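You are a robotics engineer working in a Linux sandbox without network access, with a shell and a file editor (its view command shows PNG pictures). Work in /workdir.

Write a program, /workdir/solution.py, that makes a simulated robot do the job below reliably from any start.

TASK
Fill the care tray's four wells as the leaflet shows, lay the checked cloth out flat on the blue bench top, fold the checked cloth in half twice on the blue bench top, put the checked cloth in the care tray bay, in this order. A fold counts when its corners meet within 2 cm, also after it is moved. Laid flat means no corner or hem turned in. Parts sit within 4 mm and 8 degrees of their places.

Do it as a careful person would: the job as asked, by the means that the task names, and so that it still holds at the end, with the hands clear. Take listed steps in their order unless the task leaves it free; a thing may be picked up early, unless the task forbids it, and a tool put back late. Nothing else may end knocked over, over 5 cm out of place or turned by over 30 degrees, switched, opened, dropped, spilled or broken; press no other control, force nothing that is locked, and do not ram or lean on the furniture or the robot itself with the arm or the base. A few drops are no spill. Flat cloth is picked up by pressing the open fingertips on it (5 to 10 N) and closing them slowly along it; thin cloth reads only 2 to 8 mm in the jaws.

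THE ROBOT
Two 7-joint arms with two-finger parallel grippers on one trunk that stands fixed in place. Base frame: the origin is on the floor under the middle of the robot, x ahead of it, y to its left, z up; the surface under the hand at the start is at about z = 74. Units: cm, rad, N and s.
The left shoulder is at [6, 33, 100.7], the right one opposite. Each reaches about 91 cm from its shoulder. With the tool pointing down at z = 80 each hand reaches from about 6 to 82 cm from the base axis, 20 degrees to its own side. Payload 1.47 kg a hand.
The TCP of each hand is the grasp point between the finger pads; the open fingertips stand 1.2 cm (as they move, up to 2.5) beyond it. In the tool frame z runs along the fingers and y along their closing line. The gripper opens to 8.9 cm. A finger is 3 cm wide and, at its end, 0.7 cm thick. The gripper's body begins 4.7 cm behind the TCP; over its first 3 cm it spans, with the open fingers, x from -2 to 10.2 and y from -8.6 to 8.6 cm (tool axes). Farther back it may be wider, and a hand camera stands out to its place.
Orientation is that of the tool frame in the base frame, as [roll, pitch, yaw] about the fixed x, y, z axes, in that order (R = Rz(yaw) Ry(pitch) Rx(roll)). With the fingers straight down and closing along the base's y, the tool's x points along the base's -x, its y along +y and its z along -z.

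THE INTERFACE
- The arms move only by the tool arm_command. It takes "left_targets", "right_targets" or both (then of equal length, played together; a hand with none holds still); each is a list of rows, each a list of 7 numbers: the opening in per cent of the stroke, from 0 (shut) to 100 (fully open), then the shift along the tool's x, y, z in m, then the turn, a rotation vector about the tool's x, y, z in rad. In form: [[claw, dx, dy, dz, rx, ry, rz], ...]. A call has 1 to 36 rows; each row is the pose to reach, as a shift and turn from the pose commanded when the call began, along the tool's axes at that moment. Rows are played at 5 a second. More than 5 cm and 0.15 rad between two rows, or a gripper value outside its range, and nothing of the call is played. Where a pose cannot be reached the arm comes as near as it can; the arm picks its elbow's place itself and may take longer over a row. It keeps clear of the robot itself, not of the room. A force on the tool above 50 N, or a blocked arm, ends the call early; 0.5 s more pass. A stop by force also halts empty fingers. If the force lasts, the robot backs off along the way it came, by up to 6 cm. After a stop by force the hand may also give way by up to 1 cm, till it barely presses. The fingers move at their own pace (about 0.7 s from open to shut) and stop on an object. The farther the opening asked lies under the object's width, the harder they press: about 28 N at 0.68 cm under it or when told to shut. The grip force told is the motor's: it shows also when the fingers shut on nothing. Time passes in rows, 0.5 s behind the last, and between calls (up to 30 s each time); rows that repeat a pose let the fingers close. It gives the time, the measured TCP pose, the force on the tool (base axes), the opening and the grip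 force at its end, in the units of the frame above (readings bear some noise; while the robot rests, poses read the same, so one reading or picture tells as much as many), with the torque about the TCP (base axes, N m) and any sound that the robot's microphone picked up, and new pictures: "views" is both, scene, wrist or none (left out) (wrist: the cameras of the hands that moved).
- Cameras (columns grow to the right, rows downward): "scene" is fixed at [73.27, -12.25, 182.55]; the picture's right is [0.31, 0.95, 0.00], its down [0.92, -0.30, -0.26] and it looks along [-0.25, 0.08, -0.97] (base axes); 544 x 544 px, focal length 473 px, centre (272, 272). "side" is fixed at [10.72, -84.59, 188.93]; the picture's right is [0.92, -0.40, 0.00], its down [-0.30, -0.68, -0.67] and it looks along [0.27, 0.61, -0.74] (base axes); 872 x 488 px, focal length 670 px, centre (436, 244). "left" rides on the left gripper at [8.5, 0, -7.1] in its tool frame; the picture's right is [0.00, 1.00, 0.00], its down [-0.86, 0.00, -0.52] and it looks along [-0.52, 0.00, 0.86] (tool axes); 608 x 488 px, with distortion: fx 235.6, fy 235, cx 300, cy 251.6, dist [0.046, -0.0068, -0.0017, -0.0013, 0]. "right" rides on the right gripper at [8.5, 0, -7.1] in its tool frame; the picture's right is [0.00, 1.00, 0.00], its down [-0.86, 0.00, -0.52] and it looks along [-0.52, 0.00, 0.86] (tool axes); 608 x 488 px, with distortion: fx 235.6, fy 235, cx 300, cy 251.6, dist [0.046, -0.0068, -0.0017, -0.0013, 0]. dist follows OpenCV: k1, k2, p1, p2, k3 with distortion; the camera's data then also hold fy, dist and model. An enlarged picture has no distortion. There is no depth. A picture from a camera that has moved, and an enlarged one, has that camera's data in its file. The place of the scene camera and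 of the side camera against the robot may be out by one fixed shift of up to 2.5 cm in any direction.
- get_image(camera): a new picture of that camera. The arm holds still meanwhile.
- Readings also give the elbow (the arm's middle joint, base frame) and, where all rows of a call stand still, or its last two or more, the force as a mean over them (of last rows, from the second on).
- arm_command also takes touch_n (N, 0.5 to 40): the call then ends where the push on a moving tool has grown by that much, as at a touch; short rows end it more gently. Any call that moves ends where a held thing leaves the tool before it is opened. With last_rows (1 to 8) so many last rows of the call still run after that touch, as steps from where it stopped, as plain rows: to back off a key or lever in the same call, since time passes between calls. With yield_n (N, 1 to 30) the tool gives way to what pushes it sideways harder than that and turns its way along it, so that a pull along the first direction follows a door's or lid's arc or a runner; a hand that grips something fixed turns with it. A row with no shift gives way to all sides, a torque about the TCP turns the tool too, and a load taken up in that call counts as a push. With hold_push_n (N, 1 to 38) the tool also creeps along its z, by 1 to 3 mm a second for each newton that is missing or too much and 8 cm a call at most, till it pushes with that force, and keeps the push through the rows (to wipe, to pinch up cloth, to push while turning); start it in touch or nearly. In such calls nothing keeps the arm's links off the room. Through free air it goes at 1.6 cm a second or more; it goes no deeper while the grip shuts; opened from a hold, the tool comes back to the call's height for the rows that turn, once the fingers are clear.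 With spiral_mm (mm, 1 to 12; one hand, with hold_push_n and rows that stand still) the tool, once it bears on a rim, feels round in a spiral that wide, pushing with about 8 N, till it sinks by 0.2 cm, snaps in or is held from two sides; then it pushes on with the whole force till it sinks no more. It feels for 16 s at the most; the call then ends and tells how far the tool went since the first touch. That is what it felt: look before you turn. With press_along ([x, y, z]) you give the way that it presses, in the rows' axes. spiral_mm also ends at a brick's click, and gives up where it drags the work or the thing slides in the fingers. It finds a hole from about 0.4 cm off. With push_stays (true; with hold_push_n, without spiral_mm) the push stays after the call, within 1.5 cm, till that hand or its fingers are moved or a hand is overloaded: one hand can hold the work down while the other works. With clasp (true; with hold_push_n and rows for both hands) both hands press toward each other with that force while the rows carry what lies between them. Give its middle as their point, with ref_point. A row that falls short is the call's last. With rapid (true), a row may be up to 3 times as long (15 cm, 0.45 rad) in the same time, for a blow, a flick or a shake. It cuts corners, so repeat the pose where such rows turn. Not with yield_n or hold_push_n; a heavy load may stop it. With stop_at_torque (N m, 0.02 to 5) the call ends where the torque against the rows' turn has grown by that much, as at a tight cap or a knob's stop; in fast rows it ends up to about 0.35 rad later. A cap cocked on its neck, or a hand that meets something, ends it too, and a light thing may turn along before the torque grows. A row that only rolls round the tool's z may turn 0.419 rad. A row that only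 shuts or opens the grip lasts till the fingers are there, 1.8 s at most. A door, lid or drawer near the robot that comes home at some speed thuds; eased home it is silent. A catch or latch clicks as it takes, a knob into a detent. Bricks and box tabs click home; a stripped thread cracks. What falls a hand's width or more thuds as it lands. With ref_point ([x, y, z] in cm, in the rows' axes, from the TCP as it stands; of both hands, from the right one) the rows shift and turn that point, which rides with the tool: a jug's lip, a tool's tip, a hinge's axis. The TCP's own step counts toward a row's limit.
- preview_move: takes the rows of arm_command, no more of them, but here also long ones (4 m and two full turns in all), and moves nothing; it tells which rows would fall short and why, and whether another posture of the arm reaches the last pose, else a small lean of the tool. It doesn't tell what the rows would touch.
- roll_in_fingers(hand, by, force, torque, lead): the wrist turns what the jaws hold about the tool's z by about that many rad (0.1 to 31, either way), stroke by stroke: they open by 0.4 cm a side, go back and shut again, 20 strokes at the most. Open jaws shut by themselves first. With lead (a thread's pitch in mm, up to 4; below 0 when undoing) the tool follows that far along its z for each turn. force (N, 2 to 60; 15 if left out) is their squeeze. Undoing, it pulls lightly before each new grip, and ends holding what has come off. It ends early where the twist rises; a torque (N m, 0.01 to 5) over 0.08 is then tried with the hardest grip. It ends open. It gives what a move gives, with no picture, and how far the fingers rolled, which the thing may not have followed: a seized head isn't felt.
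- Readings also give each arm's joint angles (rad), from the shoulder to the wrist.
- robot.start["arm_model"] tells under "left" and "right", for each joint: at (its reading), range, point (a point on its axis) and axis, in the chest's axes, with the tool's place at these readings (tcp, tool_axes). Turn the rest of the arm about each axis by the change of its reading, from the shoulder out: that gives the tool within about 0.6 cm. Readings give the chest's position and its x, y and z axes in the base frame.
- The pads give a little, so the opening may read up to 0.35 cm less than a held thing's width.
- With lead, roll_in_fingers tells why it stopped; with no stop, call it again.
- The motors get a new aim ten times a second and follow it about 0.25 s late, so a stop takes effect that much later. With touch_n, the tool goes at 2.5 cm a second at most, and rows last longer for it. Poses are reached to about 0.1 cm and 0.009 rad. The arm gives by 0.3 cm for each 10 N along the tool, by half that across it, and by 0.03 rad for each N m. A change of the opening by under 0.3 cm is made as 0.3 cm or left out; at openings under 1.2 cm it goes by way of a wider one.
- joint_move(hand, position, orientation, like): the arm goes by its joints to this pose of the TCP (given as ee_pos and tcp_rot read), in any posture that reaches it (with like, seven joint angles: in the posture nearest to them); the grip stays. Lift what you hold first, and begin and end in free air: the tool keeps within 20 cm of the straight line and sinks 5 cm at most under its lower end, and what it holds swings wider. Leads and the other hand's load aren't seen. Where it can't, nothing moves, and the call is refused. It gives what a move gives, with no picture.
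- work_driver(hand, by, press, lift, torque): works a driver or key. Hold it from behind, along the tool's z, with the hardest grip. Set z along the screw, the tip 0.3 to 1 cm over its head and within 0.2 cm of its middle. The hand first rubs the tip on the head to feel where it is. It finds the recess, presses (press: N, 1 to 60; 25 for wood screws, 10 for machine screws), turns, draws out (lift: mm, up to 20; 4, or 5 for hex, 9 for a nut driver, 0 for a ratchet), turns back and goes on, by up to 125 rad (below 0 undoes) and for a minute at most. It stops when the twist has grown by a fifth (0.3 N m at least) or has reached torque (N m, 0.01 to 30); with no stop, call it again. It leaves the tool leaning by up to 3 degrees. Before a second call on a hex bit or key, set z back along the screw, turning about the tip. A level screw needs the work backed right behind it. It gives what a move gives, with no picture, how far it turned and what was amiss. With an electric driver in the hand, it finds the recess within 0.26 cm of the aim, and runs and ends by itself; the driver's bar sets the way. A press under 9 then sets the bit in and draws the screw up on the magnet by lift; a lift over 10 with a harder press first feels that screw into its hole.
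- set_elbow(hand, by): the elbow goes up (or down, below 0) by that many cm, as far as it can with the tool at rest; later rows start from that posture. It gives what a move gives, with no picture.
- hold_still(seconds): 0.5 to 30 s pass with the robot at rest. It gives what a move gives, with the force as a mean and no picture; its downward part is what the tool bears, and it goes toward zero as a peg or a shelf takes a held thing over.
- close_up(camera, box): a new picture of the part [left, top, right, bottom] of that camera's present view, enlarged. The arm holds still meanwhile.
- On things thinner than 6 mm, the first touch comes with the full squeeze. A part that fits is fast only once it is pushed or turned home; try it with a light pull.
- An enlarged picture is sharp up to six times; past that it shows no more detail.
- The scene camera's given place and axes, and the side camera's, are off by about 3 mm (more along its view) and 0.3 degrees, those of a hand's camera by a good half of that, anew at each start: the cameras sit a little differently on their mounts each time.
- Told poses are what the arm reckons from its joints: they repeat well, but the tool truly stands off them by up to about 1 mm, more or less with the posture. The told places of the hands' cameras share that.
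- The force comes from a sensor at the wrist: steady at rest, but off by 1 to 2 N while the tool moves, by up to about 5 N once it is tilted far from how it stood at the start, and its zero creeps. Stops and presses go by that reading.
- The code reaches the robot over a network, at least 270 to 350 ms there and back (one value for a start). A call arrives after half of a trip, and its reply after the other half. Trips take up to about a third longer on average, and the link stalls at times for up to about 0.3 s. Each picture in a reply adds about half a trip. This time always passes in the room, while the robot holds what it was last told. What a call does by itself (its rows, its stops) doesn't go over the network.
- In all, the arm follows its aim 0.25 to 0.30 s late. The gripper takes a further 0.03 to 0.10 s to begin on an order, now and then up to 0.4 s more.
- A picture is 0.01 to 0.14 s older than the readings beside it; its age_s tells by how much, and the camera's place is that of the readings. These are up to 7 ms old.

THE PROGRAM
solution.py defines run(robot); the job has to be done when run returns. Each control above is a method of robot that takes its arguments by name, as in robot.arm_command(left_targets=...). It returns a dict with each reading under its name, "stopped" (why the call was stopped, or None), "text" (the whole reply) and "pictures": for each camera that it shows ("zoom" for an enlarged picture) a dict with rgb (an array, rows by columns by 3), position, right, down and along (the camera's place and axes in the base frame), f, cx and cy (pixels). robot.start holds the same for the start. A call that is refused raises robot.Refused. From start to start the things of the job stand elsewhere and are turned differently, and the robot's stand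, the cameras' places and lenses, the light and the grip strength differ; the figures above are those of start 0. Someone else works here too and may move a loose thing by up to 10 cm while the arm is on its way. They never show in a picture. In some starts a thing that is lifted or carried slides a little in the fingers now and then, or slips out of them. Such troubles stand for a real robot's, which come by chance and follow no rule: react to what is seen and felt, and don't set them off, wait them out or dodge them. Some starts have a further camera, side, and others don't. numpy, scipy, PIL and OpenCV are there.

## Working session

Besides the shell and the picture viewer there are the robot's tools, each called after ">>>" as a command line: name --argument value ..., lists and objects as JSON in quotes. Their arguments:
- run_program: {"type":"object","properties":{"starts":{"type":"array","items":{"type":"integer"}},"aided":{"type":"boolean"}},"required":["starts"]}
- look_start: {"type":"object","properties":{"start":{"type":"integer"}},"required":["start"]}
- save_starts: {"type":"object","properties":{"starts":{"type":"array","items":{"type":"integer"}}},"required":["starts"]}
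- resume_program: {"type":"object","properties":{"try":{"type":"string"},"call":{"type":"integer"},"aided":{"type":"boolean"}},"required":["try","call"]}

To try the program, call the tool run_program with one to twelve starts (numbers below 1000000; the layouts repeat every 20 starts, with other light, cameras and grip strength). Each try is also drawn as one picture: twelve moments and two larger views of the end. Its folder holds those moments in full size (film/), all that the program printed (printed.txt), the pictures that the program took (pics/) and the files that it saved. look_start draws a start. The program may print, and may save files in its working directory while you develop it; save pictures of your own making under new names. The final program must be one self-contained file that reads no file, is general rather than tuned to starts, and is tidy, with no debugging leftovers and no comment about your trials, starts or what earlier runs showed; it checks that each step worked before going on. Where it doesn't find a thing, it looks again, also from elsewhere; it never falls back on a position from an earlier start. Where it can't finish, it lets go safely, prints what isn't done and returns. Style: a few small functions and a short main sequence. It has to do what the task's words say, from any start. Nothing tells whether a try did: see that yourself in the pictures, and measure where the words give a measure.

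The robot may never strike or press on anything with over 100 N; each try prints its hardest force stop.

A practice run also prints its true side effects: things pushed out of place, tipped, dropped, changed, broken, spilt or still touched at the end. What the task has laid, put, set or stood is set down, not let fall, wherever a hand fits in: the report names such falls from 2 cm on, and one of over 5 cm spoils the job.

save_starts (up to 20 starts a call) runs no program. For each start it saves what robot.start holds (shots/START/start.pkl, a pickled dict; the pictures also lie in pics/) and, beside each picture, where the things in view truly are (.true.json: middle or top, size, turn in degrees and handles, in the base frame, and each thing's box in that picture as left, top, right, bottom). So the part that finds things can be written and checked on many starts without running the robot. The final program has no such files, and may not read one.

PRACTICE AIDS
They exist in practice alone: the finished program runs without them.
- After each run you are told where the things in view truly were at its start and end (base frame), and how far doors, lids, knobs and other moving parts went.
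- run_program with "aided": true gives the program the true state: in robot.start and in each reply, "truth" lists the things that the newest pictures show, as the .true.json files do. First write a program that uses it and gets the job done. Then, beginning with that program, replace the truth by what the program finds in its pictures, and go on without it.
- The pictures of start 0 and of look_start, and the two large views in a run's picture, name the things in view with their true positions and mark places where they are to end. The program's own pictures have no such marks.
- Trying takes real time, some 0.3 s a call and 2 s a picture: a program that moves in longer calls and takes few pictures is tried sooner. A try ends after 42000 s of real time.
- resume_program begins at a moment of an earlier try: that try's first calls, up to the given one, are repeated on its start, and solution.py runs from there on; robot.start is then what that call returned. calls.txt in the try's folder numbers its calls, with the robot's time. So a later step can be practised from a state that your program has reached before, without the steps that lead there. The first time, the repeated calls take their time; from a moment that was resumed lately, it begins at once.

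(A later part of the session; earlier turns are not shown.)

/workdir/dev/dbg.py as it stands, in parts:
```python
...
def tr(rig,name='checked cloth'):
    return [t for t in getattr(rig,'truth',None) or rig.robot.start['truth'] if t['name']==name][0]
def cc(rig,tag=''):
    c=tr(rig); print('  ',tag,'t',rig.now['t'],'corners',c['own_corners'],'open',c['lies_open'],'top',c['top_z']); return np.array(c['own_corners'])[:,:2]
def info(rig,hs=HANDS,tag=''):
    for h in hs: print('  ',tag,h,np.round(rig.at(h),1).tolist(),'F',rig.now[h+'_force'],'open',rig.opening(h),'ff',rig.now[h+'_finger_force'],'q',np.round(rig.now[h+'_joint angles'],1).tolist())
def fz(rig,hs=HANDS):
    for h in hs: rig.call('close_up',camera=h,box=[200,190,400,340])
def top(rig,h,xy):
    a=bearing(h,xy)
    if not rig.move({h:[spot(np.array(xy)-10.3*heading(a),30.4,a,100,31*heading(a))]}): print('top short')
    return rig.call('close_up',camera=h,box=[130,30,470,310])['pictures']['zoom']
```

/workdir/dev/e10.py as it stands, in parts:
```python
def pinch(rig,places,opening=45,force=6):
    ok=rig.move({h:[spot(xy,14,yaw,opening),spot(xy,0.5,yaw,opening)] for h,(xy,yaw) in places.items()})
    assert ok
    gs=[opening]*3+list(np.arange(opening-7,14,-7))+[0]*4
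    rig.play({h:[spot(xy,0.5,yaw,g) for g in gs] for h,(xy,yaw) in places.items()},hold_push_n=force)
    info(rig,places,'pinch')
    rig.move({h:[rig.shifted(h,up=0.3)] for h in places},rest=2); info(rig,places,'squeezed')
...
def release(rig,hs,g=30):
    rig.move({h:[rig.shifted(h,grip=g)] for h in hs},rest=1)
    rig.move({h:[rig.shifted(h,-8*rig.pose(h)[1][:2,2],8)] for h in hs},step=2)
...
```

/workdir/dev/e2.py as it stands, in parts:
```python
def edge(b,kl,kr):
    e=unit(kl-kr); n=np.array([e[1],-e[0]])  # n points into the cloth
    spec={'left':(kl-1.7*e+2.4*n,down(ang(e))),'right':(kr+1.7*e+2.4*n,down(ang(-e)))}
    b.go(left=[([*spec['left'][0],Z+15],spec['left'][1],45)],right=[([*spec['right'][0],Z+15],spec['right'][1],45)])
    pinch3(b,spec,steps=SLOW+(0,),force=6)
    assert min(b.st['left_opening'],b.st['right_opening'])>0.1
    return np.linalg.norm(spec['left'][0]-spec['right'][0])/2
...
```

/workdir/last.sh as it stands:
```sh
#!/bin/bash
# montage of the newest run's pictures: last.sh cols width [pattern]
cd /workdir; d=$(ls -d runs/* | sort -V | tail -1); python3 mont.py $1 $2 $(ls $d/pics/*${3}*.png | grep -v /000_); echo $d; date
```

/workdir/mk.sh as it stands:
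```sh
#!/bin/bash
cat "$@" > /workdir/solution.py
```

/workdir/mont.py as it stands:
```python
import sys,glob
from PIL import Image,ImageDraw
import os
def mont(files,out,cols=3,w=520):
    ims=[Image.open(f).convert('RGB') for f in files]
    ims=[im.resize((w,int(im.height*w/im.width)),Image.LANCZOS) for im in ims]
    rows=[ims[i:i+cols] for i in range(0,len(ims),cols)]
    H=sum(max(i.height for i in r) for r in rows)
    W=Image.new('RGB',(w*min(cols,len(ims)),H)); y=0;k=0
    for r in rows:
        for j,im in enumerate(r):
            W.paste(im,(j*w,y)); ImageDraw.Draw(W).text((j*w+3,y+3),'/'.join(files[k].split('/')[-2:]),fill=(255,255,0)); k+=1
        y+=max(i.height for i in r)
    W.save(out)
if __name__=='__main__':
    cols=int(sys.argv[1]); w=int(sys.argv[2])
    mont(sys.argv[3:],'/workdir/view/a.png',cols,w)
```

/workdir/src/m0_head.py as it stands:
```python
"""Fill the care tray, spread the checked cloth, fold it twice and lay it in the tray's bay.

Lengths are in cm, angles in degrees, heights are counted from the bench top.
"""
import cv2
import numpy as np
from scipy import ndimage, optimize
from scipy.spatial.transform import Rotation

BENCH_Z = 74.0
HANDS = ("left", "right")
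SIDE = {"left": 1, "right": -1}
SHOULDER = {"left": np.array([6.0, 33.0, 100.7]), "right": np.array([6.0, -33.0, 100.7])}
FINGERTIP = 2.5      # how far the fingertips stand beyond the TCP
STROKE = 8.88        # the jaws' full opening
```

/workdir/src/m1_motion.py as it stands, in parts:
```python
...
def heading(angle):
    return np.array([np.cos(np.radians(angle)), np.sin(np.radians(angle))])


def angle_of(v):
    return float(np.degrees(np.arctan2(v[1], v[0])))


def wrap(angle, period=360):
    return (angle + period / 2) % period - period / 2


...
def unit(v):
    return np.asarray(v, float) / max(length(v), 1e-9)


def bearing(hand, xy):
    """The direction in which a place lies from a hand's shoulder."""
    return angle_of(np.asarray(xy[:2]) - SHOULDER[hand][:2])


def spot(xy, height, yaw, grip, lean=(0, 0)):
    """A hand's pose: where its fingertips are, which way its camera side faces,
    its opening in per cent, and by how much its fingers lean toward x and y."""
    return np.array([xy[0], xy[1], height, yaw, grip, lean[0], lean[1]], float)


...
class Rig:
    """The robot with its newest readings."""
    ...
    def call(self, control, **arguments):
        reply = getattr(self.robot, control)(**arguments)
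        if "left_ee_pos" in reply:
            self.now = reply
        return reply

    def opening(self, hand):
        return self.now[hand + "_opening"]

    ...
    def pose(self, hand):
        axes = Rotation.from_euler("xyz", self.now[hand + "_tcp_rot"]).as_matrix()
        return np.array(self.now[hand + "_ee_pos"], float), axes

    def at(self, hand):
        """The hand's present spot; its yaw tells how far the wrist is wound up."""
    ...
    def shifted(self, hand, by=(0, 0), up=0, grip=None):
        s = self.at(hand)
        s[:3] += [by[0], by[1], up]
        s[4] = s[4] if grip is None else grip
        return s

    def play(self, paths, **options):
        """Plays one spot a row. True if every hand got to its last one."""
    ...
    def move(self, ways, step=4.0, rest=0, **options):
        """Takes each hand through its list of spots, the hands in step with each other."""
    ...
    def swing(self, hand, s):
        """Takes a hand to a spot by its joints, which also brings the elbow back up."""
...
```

View /workdir/view/a.png

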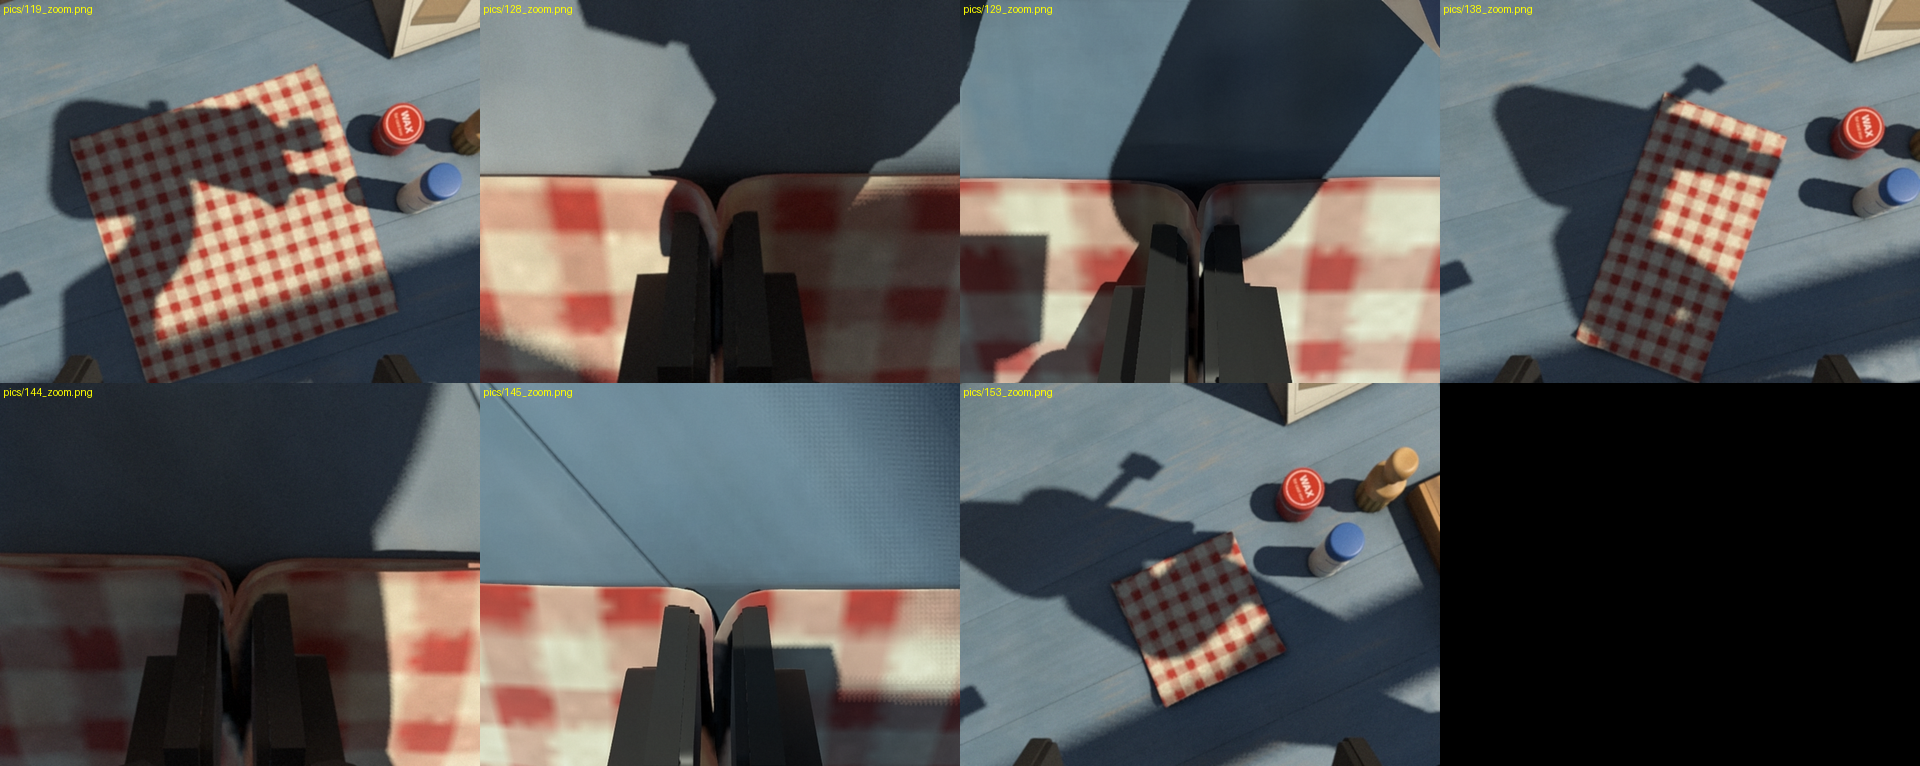

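```bash
cd /workdir
sed -n '1,/^def run/p' dev/e10.py | head -n -1 > dev/lib4.py
cat > dev/e11.py <<'E'
def run(robot):
    rig=Rig(robot); k=cc(rig)
    mid=np.array(tr(rig)['centre'][:2]); t=k.mean(0); u=unit(t-mid)
    rig.swing('left',spot((35,48),25,30,45))
    g=t-4.5*u; yaw=bearing('right',g)+wrap(angle_of(u)+90-bearing('right',g),180)
    if yaw>60: yaw-=180
    rig.swing('right',spot((48,0),22,yaw,59))
    pinch(rig,{'right':(g,yaw)},59,7); fz(rig,['right']); cc(rig)
    rig.move({'right':[spot(g,4,yaw,0),spot(g-8*u,18,yaw,0),spot(g-8*u,33,yaw,0)]},step=2.5); cc(rig); info(rig,['right']); rig.call('get_image',camera='right'); rig.call('get_image',camera='left')
    hd=135; y2=yaw+wrap(hd-angle_of(u)); bay=np.array([33.5,-28]); d=heading(hd); print(yaw,y2)
    W=lambda a,z: spot(bay+a*d,0.6+z,y2,0)
    rig.move({'right':[W(-17,33),W(-17,22)]},step=3,rest=3); cc(rig); rig.call('get_image',camera='scene')
    rig.move({'right':[W(-8,16),W(5,4),W(7.5,3),W(7.5,0.8)]},step=2); cc(rig); fz(rig,['right'])
    release(rig,['right'],35)
    top(rig,'right',bay+[4,0]); cc(rig); print(tr(rig))
E
./mk.sh src/m0_head.py src/m1_motion.py dev/dbg.py dev/lib4.py dev/e11.py; tail -1 runs/025_start0/calls.txt
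```

```text
112 305.7 s close_up
```

>>> resume_program --try "025_start0" --call 112 --aided true

```text
start 0: the program ran to its end; ended at 350 s after 19 calls; force stops 0; side effects: none; picture: runs/026_start0/film.png
truly, at the start (base frame, cm): flax oil bottle middle [57.7, -36.8, 78.9], turned -12.0 degrees; wax tin middle [56.4, -3.4, 75.7], turned 177.0 degrees; scouring salt jar middle [47.9, -3.6, 77.5], turned -53.0 degrees; pot brush middle [53.1, -12.7, 77.5], turned 180.0 degrees; checked cloth middle [46.1, 40.6, 75.6], its own corners [[41.1, 45.5, 74.1], [33.6, 39.7, 74.9], [54.0, 40.8, 74.1], [52.5, 50.4, 74.1]], 29% lying open; blue bench top top [53.0, 5.0, 74.0], turned -90.0 degrees; care tray bay top [33.5, -28.0, 74.6], turned -90.0 degrees; care tray middle [36.6, -28.0, 75.4], turned -90.0 degrees; leaflet middle [75.8, -27.3, 87.3], turned -89.0 degrees
truly, at the end (base frame, cm): flax oil bottle middle [57.7, -36.8, 78.9], turned -12.0 degrees; wax tin middle [56.4, -3.4, 75.7], turned 177.0 degrees; scouring salt jar middle [47.9, -3.6, 77.5], turned -53.0 degrees; pot brush middle [53.1, -12.7, 77.5], turned 180.0 degrees; checked cloth middle [35.5, -35.5, 77.0], its own corners [[42.8, -29.4, 75.0], [39.2, -32.2, 75.0], [25.7, -20.4, 76.0], [36.3, -37.9, 77.7]], 27% lying open; blue bench top top [53.0, 5.0, 74.0], turned -90.0 degrees; care tray bay top [33.5, -28.0, 74.6], turned -90.0 degrees; care tray middle [36.6, -28.0, 75.4], turned -90.0 degrees
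    t 305.7 corners [[56.2, 22.3, 74.5], [56.4, 22.3, 74.9], [55.7, 21.8, 75.4], [55.1, 22.2, 74.1]] open 0.27 top 75.6
   pinch right [52.9, 19.2, 0.4, -45.0, 0.0, 0.5, 0.2] F [0.5, 0.3, 7.0] open 0.2 ff 28.1 q [0.8, 1.1, 0.0, 1.0, -0.0, 1.1, 1.6]
   squeezed right [52.8, 19.1, 0.5, -45.0, 0.0, 0.4, 0.1] F [0.8, 1.0, 4.8] open 0.2 ff 27.8 q [0.8, 1.1, 0.0, 1.0, -0.0, 1.1, 1.6]
    t 325.8 corners [[54.7, 20.8, 74.3], [55.0, 20.9, 74.5], [54.0, 20.2, 74.4], [53.8, 21.0, 74.1]] open 0.23 top 76.9
    t 330.4 corners [[51.5, 20.8, 74.1], [48.6, 7.3, 78.3], [47.3, 15.2, 104.6], [47.8, 20.4, 82.7]] open 0.11 top 108.3
    right [47.0, 13.2, 32.7, -45.0, 0.0, 1.6, 2.3] F [-0.5, -0.5, 0.1] open 0.2 ff 28.3 q [0.8, 0.5, 0.1, 1.0, -0.0, 1.6, 1.6]
-45.0 45.0
    t 337.4 corners [[41.7, -30.1, 74.9], [43.1, -33.5, 78.3], [43.1, -39.4, 94.9], [40.2, -40.5, 77.8]] open 0.16 top 98.2
    t 342.6 corners [[42.8, -29.4, 75.0], [39.2, -32.2, 75.0], [26.8, -22.3, 75.8], [36.3, -37.8, 77.6]] open 0.27 top 81.0
    t 349.1 corners [[42.8, -29.4, 75.0], [39.2, -32.2, 75.0], [25.7, -20.4, 76.0], [36.3, -37.9, 77.7]] open 0.27 top 80.9
{'name': 'checked cloth', 'centre': [35.5, -35.5, 77.0], 'corners': [[45.8, -39.6, 76.9], [29.6, -21.5, 74.7], [24.8, -21.3, 74.8], [30.6, -42.7, 76.7]], 'top_z': 80.9, 'own_corners': [[42.8, -29.4, 75.0], [39.2, -32.2, 75.0], [25.7, -20.4, 76.0], [36.3, -37.9, 77.7]], 'lies_open': 0.27}
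```

```bash
cd /workdir && ./last.sh 4 480
```

```text
runs/026_start0
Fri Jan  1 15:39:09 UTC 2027
```

View /workdir/view/a.png

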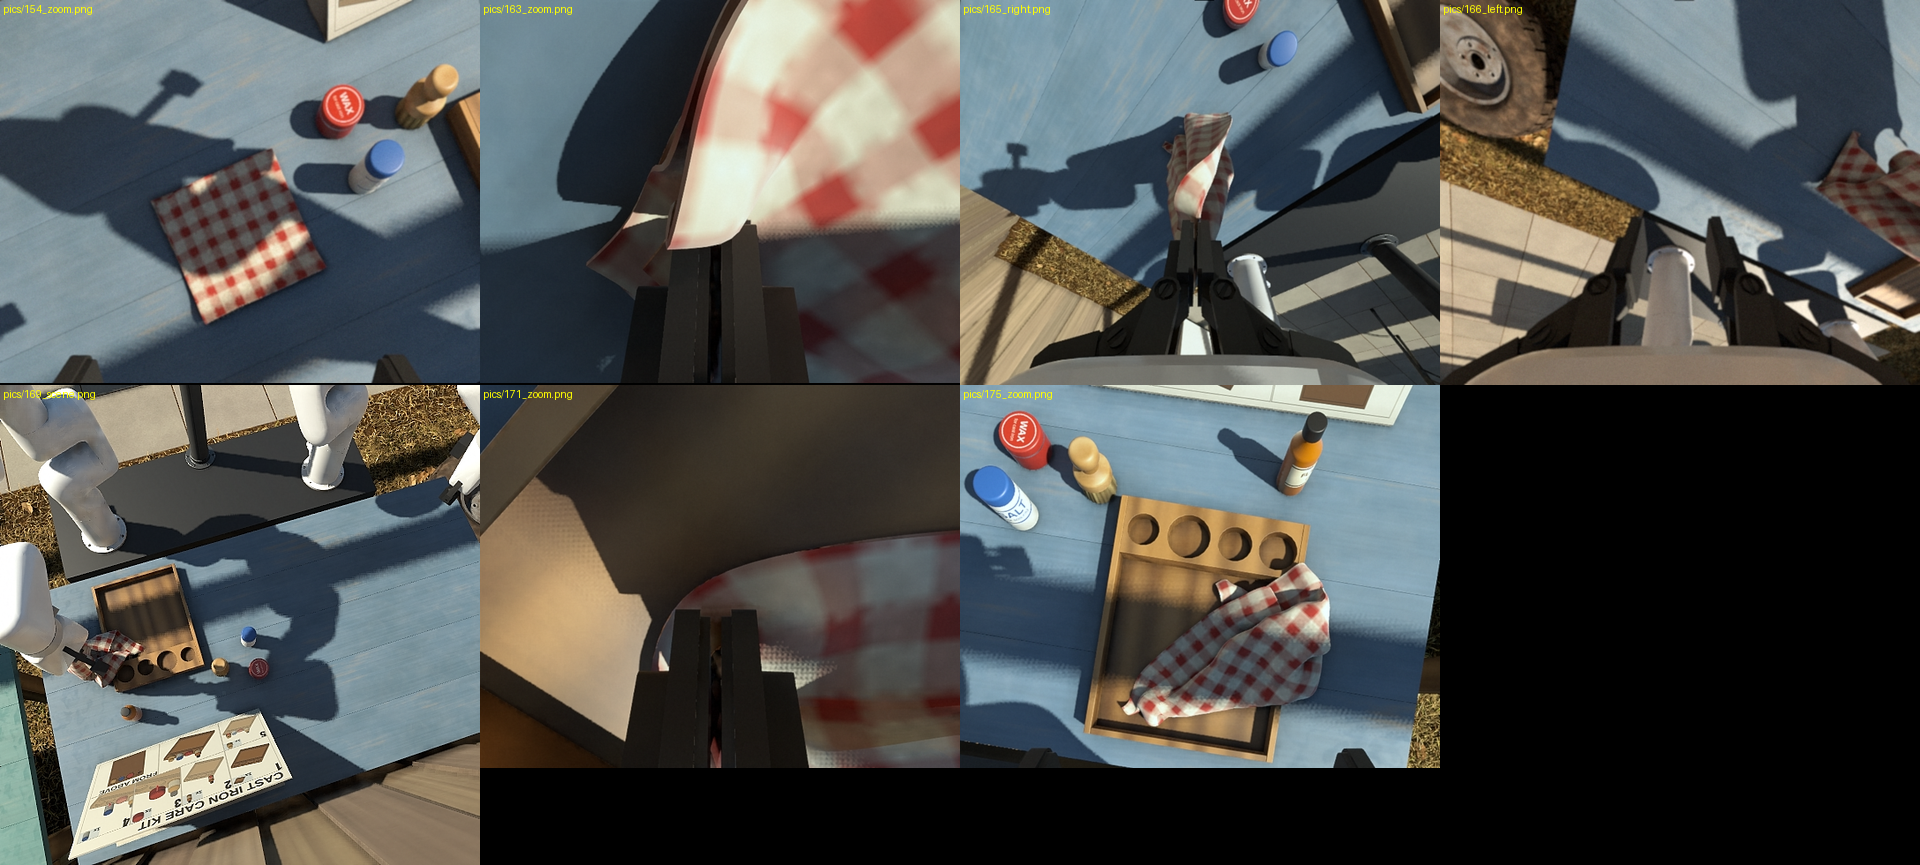

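```bash
cd /workdir
cat > dev/e12.py <<'E'
def probe(rig,h,g,yaw,op,force,tag):
    rig.move({h:[spot(g,8,yaw,op),spot(g,1.0,yaw,op)]})
    rig.play({h:[spot(g,1.0,yaw,op)]*5},hold_push_n=force)
    def tq():
        T=np.array(rig.now[h+'_wrist_torque']); ax=rig.pose(h)[1]; return np.round(ax.T@T*100/force,2)
    print(tag,'press z',round(rig.at(h)[2],2),'offset',tq(),'u',np.round(rig.pose(h)[1][:,1],2))
    s=rig.at(h)
    gs=[op]+list(np.arange(op-7,14,-7))+[0]*4
    rig.play({h:[spot(g,s[2],yaw,x) for x in gs]},hold_push_n=force); info(rig,[h],tag); fz(rig,[h]); cc(rig); print(tr(rig)['corners'])
def unp(rig,h,op):
    s=rig.at(h); rig.play({h:[spot(s,s[2],s[3],x) for x in [0]+list(np.linspace(17,op,5))+[op]]},hold_push_n=4)
    rig.move({h:[rig.shifted(h,up=6)]}); cc(rig)
def run(robot):
    rig=Rig(robot); k=cc(rig); print(tr(rig)['corners'])
    mid=np.array(tr(rig)['centre'][:2]); t=k.mean(0); u=unit(t-mid)
    rig.swing('left',spot((35,48),25,30,45))
    rig.swing('right',spot((48,0),22,60,59))
    g=t-[3.8,1.6]
    probe(rig,'right',g,90,59,7,'H')
    if rig.opening('right')<0.75:
        unp(rig,'right',59); probe(rig,'right',g,90,59,16,'H16')
    if rig.opening('right')<0.75: return
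    yaw=90
    rig.move({'right':[spot(g,4,yaw,0),spot(g-8*u,18,yaw,0),spot(g-8*u,33,yaw,0)]},step=2.5); cc(rig); info(rig,['right']); rig.call('get_image',camera='right'); rig.call('get_image',camera='left')
    hd=135; y2=yaw+wrap(hd-angle_of(u))-10; bay=np.array([33.5,-28]); d=heading(hd); print(yaw,y2)
    W=lambda a,z: spot(bay+a*d,0.6+z,y2,0)
    rig.move({'right':[W(-17,33),W(-17,22)]},step=3,rest=3); cc(rig); rig.call('get_image',camera='scene')
    rig.move({'right':[W(-8,16),W(5,4),W(7.5,3),W(7.5,0.8)]},step=2); cc(rig); fz(rig,['right'])
    release(rig,['right'],35)
    top(rig,'right',bay+[4,0]); cc(rig); print(tr(rig))
E
./mk.sh src/m0_head.py src/m1_motion.py dev/dbg.py dev/lib4.py dev/e12.py
```

```text
(no output)
```

>>> resume_program --try "025_start0" --call 112 --aided true

```text
start 0: the program ran to its end; ended at 368 s after 21 calls; force stops 0; side effects: none; picture: runs/027_start0/film.png
truly, at the start (base frame, cm): flax oil bottle middle [57.7, -36.8, 78.9], turned -12.0 degrees; wax tin middle [56.4, -3.4, 75.7], turned 177.0 degrees; scouring salt jar middle [47.9, -3.6, 77.5], turned -53.0 degrees; pot brush middle [53.1, -12.7, 77.5], turned 180.0 degrees; checked cloth middle [46.1, 40.6, 75.6], its own corners [[41.1, 45.5, 74.1], [33.6, 39.7, 74.9], [54.0, 40.8, 74.1], [52.5, 50.4, 74.1]], 29% lying open; blue bench top top [53.0, 5.0, 74.0], turned -90.0 degrees; care tray bay top [33.5, -28.0, 74.6], turned -90.0 degrees; care tray middle [36.6, -28.0, 75.4], turned -90.0 degrees; leaflet middle [75.8, -27.3, 87.3], turned -89.0 degrees
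truly, at the end (base frame, cm): flax oil bottle middle [57.7, -36.8, 78.9], turned -12.0 degrees; wax tin middle [56.4, -3.4, 75.7], turned 177.0 degrees; scouring salt jar middle [47.9, -3.6, 77.5], turned -53.0 degrees; pot brush middle [53.1, -12.7, 77.5], turned 180.0 degrees; checked cloth middle [40.5, -33.0, 76.8], its own corners [[55.9, -26.6, 74.5], [39.7, -43.3, 74.6], [27.2, -19.8, 74.7], [35.2, -42.5, 74.1]], 31% lying open; blue bench top top [53.0, 5.0, 74.0], turned -90.0 degrees; care tray bay top [33.5, -28.0, 74.6], turned -90.0 degrees; care tray middle [36.6, -28.0, 75.4], turned -90.0 degrees
    t 305.7 corners [[56.2, 22.3, 74.5], [56.4, 22.3, 74.9], [55.7, 21.8, 75.4], [55.1, 22.2, 74.1]] open 0.27 top 75.6
[[56.4, 5.5, 74.2], [56.4, 22.3, 74.9], [39.5, 22.4, 75.5], [39.7, 5.8, 75.4]]
H press z 0.18 offset [-0.43 -0.14 -0.  ] u [ 1. -0.  0.]
   H right [52.2, 20.7, 0.5, 90.0, 0.0, 0.4, 0.0] F [-0.2, 0.2, 7.1] open 1.24 ff 26.0 q [0.8, 1.1, 0.1, 0.9, -0.1, 1.1, -0.7]
    t 326.3 corners [[55.6, 22.3, 74.2], [55.6, 22.4, 74.5], [54.3, 22.0, 74.4], [54.7, 22.2, 74.1]] open 0.24 top 76.4
[[57.2, 6.3, 74.2], [55.6, 22.4, 74.5], [41.2, 22.9, 74.6], [40.7, 6.1, 74.8]]
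    t 330.7 corners [[49.0, 13.5, 74.1], [51.7, 21.3, 78.9], [46.8, 16.4, 104.5], [50.1, 18.8, 79.9]] open 0.11 top 107.9
    right [46.4, 14.8, 32.2, 90.1, 0.0, 2.6, 3.3] F [-0.1, 0.2, -0.6] open 1.2 ff 25.2 q [0.8, 0.5, 0.2, 1.0, -0.1, 1.5, -0.7]
90 170.0
    t 342.5 corners [[56.5, -26.7, 74.7], [41.5, -41.3, 74.3], [44.5, -39.8, 96.1], [40.0, -43.3, 74.1]] open 0.2 top 99.1
    t 357.0 corners [[55.9, -26.6, 74.4], [39.8, -43.5, 75.0], [26.6, -22.4, 75.0], [35.0, -42.8, 74.6]] open 0.3 top 79.9
    t 367.2 corners [[55.9, -26.6, 74.5], [39.7, -43.3, 74.6], [27.2, -19.8, 74.7], [35.2, -42.5, 74.1]] open 0.31 top 79.8
{'name': 'checked cloth', 'centre': [40.5, -33.0, 76.8], 'corners': [[55.9, -26.6, 74.5], [27.2, -19.8, 74.7], [33.4, -40.0, 76.9], [52.8, -38.1, 77.0]], 'top_z': 79.8, 'own_corners': [[55.9, -26.6, 74.5], [39.7, -43.3, 74.6], [27.2, -19.8, 74.7], [35.2, -42.5, 74.1]], 'lies_open': 0.31}
```

```bash
cd /workdir && ./last.sh 4 480
```

```text
runs/027_start0
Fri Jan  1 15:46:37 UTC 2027
```

View /workdir/view/a.png

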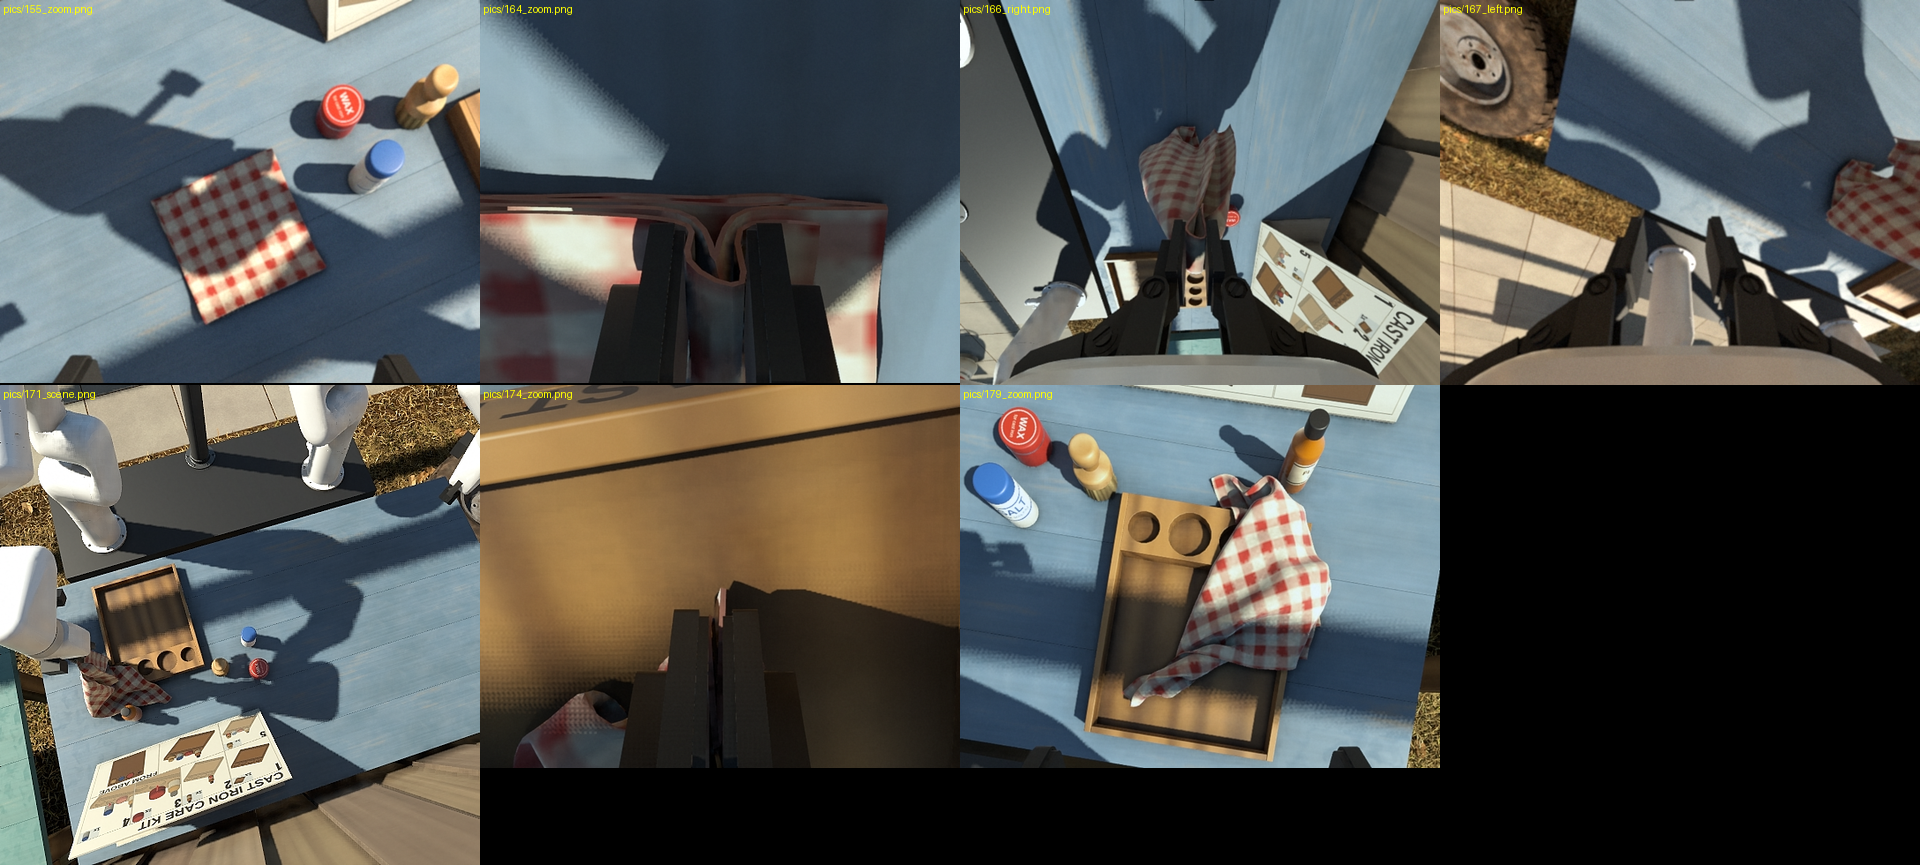

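```bash
cd /workdir
cat > dev/e13.py <<'E'
def run(robot):
    rig=Rig(robot); k=cc(rig); h='right'
    rig.swing('left',spot((35,48),25,30,45))
    rig.swing('right',spot((45,5),22,80,45))
    E=np.array([39.6,14.1]); out=heading(180); yaw=90; op=45
    pin=E-3.0*out; lean=-5*out
    S=lambda g,z: spot(pin+out*g/100*STROKE/2,z,yaw,g,lean)
    rig.move({h:[S(op,8),S(op,1.0)]})
    rig.play({h:[S(op,1.0)]*5},hold_push_n=6); info(rig,[h],'press'); fz(rig,[h]); print(rig.now['right_wrist_torque'])
    z=rig.at(h)[2]
    rig.play({h:[S(g,z) for g in [op,38,31,24,17,0,0,0,0]]},hold_push_n=6); info(rig,[h],'pinch'); fz(rig,[h]); cc(rig); print(tr(rig)['corners'])
    g=pin
    rig.move({h:[spot(g,4,yaw,0),spot(g-7*out,15,yaw,0),spot(g-7*out,28,yaw,0)]},step=2.5); cc(rig); info(rig,['right']); rig.call('get_image',camera='right'); rig.call('get_image',camera='left')
    if np.array(tr(rig)['own_corners'])[:,2].min()<80: return
    bay=np.array([33.5,-28]); d=heading(90)
    W=lambda a,z,t=0: spot(bay+a*d,0.6+z,0,0,-t*d)
    rig.move({h:[W(-16,28),W(-16,19)]},step=3,rest=3); cc(rig); rig.call('get_image',camera='scene')
    rig.move({h:[W(-8,13.5),W(4,2.5,15),W(6.5,1.3,20)]},step=2); cc(rig); fz(rig,['right'])
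    release(rig,['right'],30)
    top(rig,'right',bay+[4,0]); cc(rig); print(tr(rig))
E
./mk.sh src/m0_head.py src/m1_motion.py dev/dbg.py dev/lib4.py dev/e13.py
```

```text
(no output)
```

>>> resume_program --try "025_start0" --call 112 --aided true

```text
start 0: the program ran to its end; ended at 347 s after 19 calls; force stops 0; side effects: none; picture: runs/028_start0/film.png
truly, at the start (base frame, cm): flax oil bottle middle [57.7, -36.8, 78.9], turned -12.0 degrees; wax tin middle [56.4, -3.4, 75.7], turned 177.0 degrees; scouring salt jar middle [47.9, -3.6, 77.5], turned -53.0 degrees; pot brush middle [53.1, -12.7, 77.5], turned 180.0 degrees; checked cloth middle [46.1, 40.6, 75.6], its own corners [[41.1, 45.5, 74.1], [33.6, 39.7, 74.9], [54.0, 40.8, 74.1], [52.5, 50.4, 74.1]], 29% lying open; blue bench top top [53.0, 5.0, 74.0], turned -90.0 degrees; care tray bay top [33.5, -28.0, 74.6], turned -90.0 degrees; care tray middle [36.6, -28.0, 75.4], turned -90.0 degrees; leaflet middle [75.8, -27.3, 87.3], turned -89.0 degrees
truly, at the end (base frame, cm): flax oil bottle middle [57.7, -36.8, 78.9], turned -12.0 degrees; wax tin middle [56.4, -3.4, 75.7], turned 177.0 degrees; scouring salt jar middle [47.9, -3.6, 77.5], turned -53.0 degrees; pot brush middle [53.1, -12.7, 77.5], turned 180.0 degrees; checked cloth middle [33.7, -28.3, 75.0], its own corners [[41.4, -36.5, 75.1], [41.3, -36.7, 75.6], [41.0, -35.8, 76.1], [41.4, -35.8, 74.7]], 26% lying open; blue bench top top [53.0, 5.0, 74.0], turned -90.0 degrees; care tray bay top [33.5, -28.0, 74.6], turned -90.0 degrees; care tray middle [36.6, -28.0, 75.4], turned -90.0 degrees
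    t 305.7 corners [[56.2, 22.3, 74.5], [56.4, 22.3, 74.9], [55.7, 21.8, 75.4], [55.1, 22.2, 74.1]] open 0.27 top 75.6
   press right [40.7, 14.1, 0.1, 90.1, 45.0, 4.6, 0.0] F [-1.3, -2.6, 6.2] open 4.08 ff 1.0 q [0.9, 0.6, 0.1, 1.8, -0.2, 0.7, -0.5]
[-0.01, 0.12, 0.03]
   pinch right [42.5, 14.3, 0.3, 89.7, 0.0, 5.7, -0.0] F [-1.7, 0.2, 5.6] open 0.52 ff 21.1 q [0.9, 0.6, 0.1, 1.8, -0.2, 0.7, -0.5]
    t 323.3 corners [[57.2, 22.1, 74.5], [57.5, 22.1, 74.9], [56.7, 21.7, 75.4], [56.1, 22.1, 74.1]] open 0.25 top 76.4
[[56.9, 5.3, 74.2], [57.5, 22.1, 74.9], [41.0, 22.3, 76.1], [41.2, 6.3, 74.7]]
    t 327.5 corners [[48.6, 20.7, 85.7], [51.2, 21.2, 86.0], [51.6, 21.1, 87.3], [47.4, 19.7, 86.4]] open 0.07 top 103.1
    right [49.8, 13.9, 27.5, 89.8, 0.0, 0.7, 1.3] F [-0.2, 0.0, -0.2] open 0.48 ff 19.6 q [0.7, 0.6, 0.1, 1.0, -0.1, 1.5, -0.7]
    t 334.9 corners [[40.1, -43.0, 77.2], [40.8, -45.5, 77.5], [40.7, -45.9, 79.0], [39.4, -41.8, 78.1]] open 0.07 top 94.9
    t 339.5 corners [[41.4, -36.5, 75.1], [41.3, -36.7, 75.6], [41.0, -35.7, 76.1], [41.4, -35.8, 74.7]] open 0.25 top 77.5
    t 345.8 corners [[41.4, -36.5, 75.1], [41.3, -36.7, 75.6], [41.0, -35.8, 76.1], [41.4, -35.8, 74.7]] open 0.26 top 76.1
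{'name': 'checked cloth', 'centre': [33.7, -28.3, 75.0], 'corners': [[41.3, -36.7, 75.6], [41.7, -19.7, 75.9], [25.2, -19.7, 75.9], [24.7, -36.3, 74.9]], 'top_z': 76.1, 'own_corners': [[41.4, -36.5, 75.1], [41.3, -36.7, 75.6], [41.0, -35.8, 76.1], [41.4, -35.8, 74.7]], 'lies_open': 0.26}
```

```bash
cd /workdir && ./last.sh 4 480
```

```text
runs/028_start0
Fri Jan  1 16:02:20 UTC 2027
```

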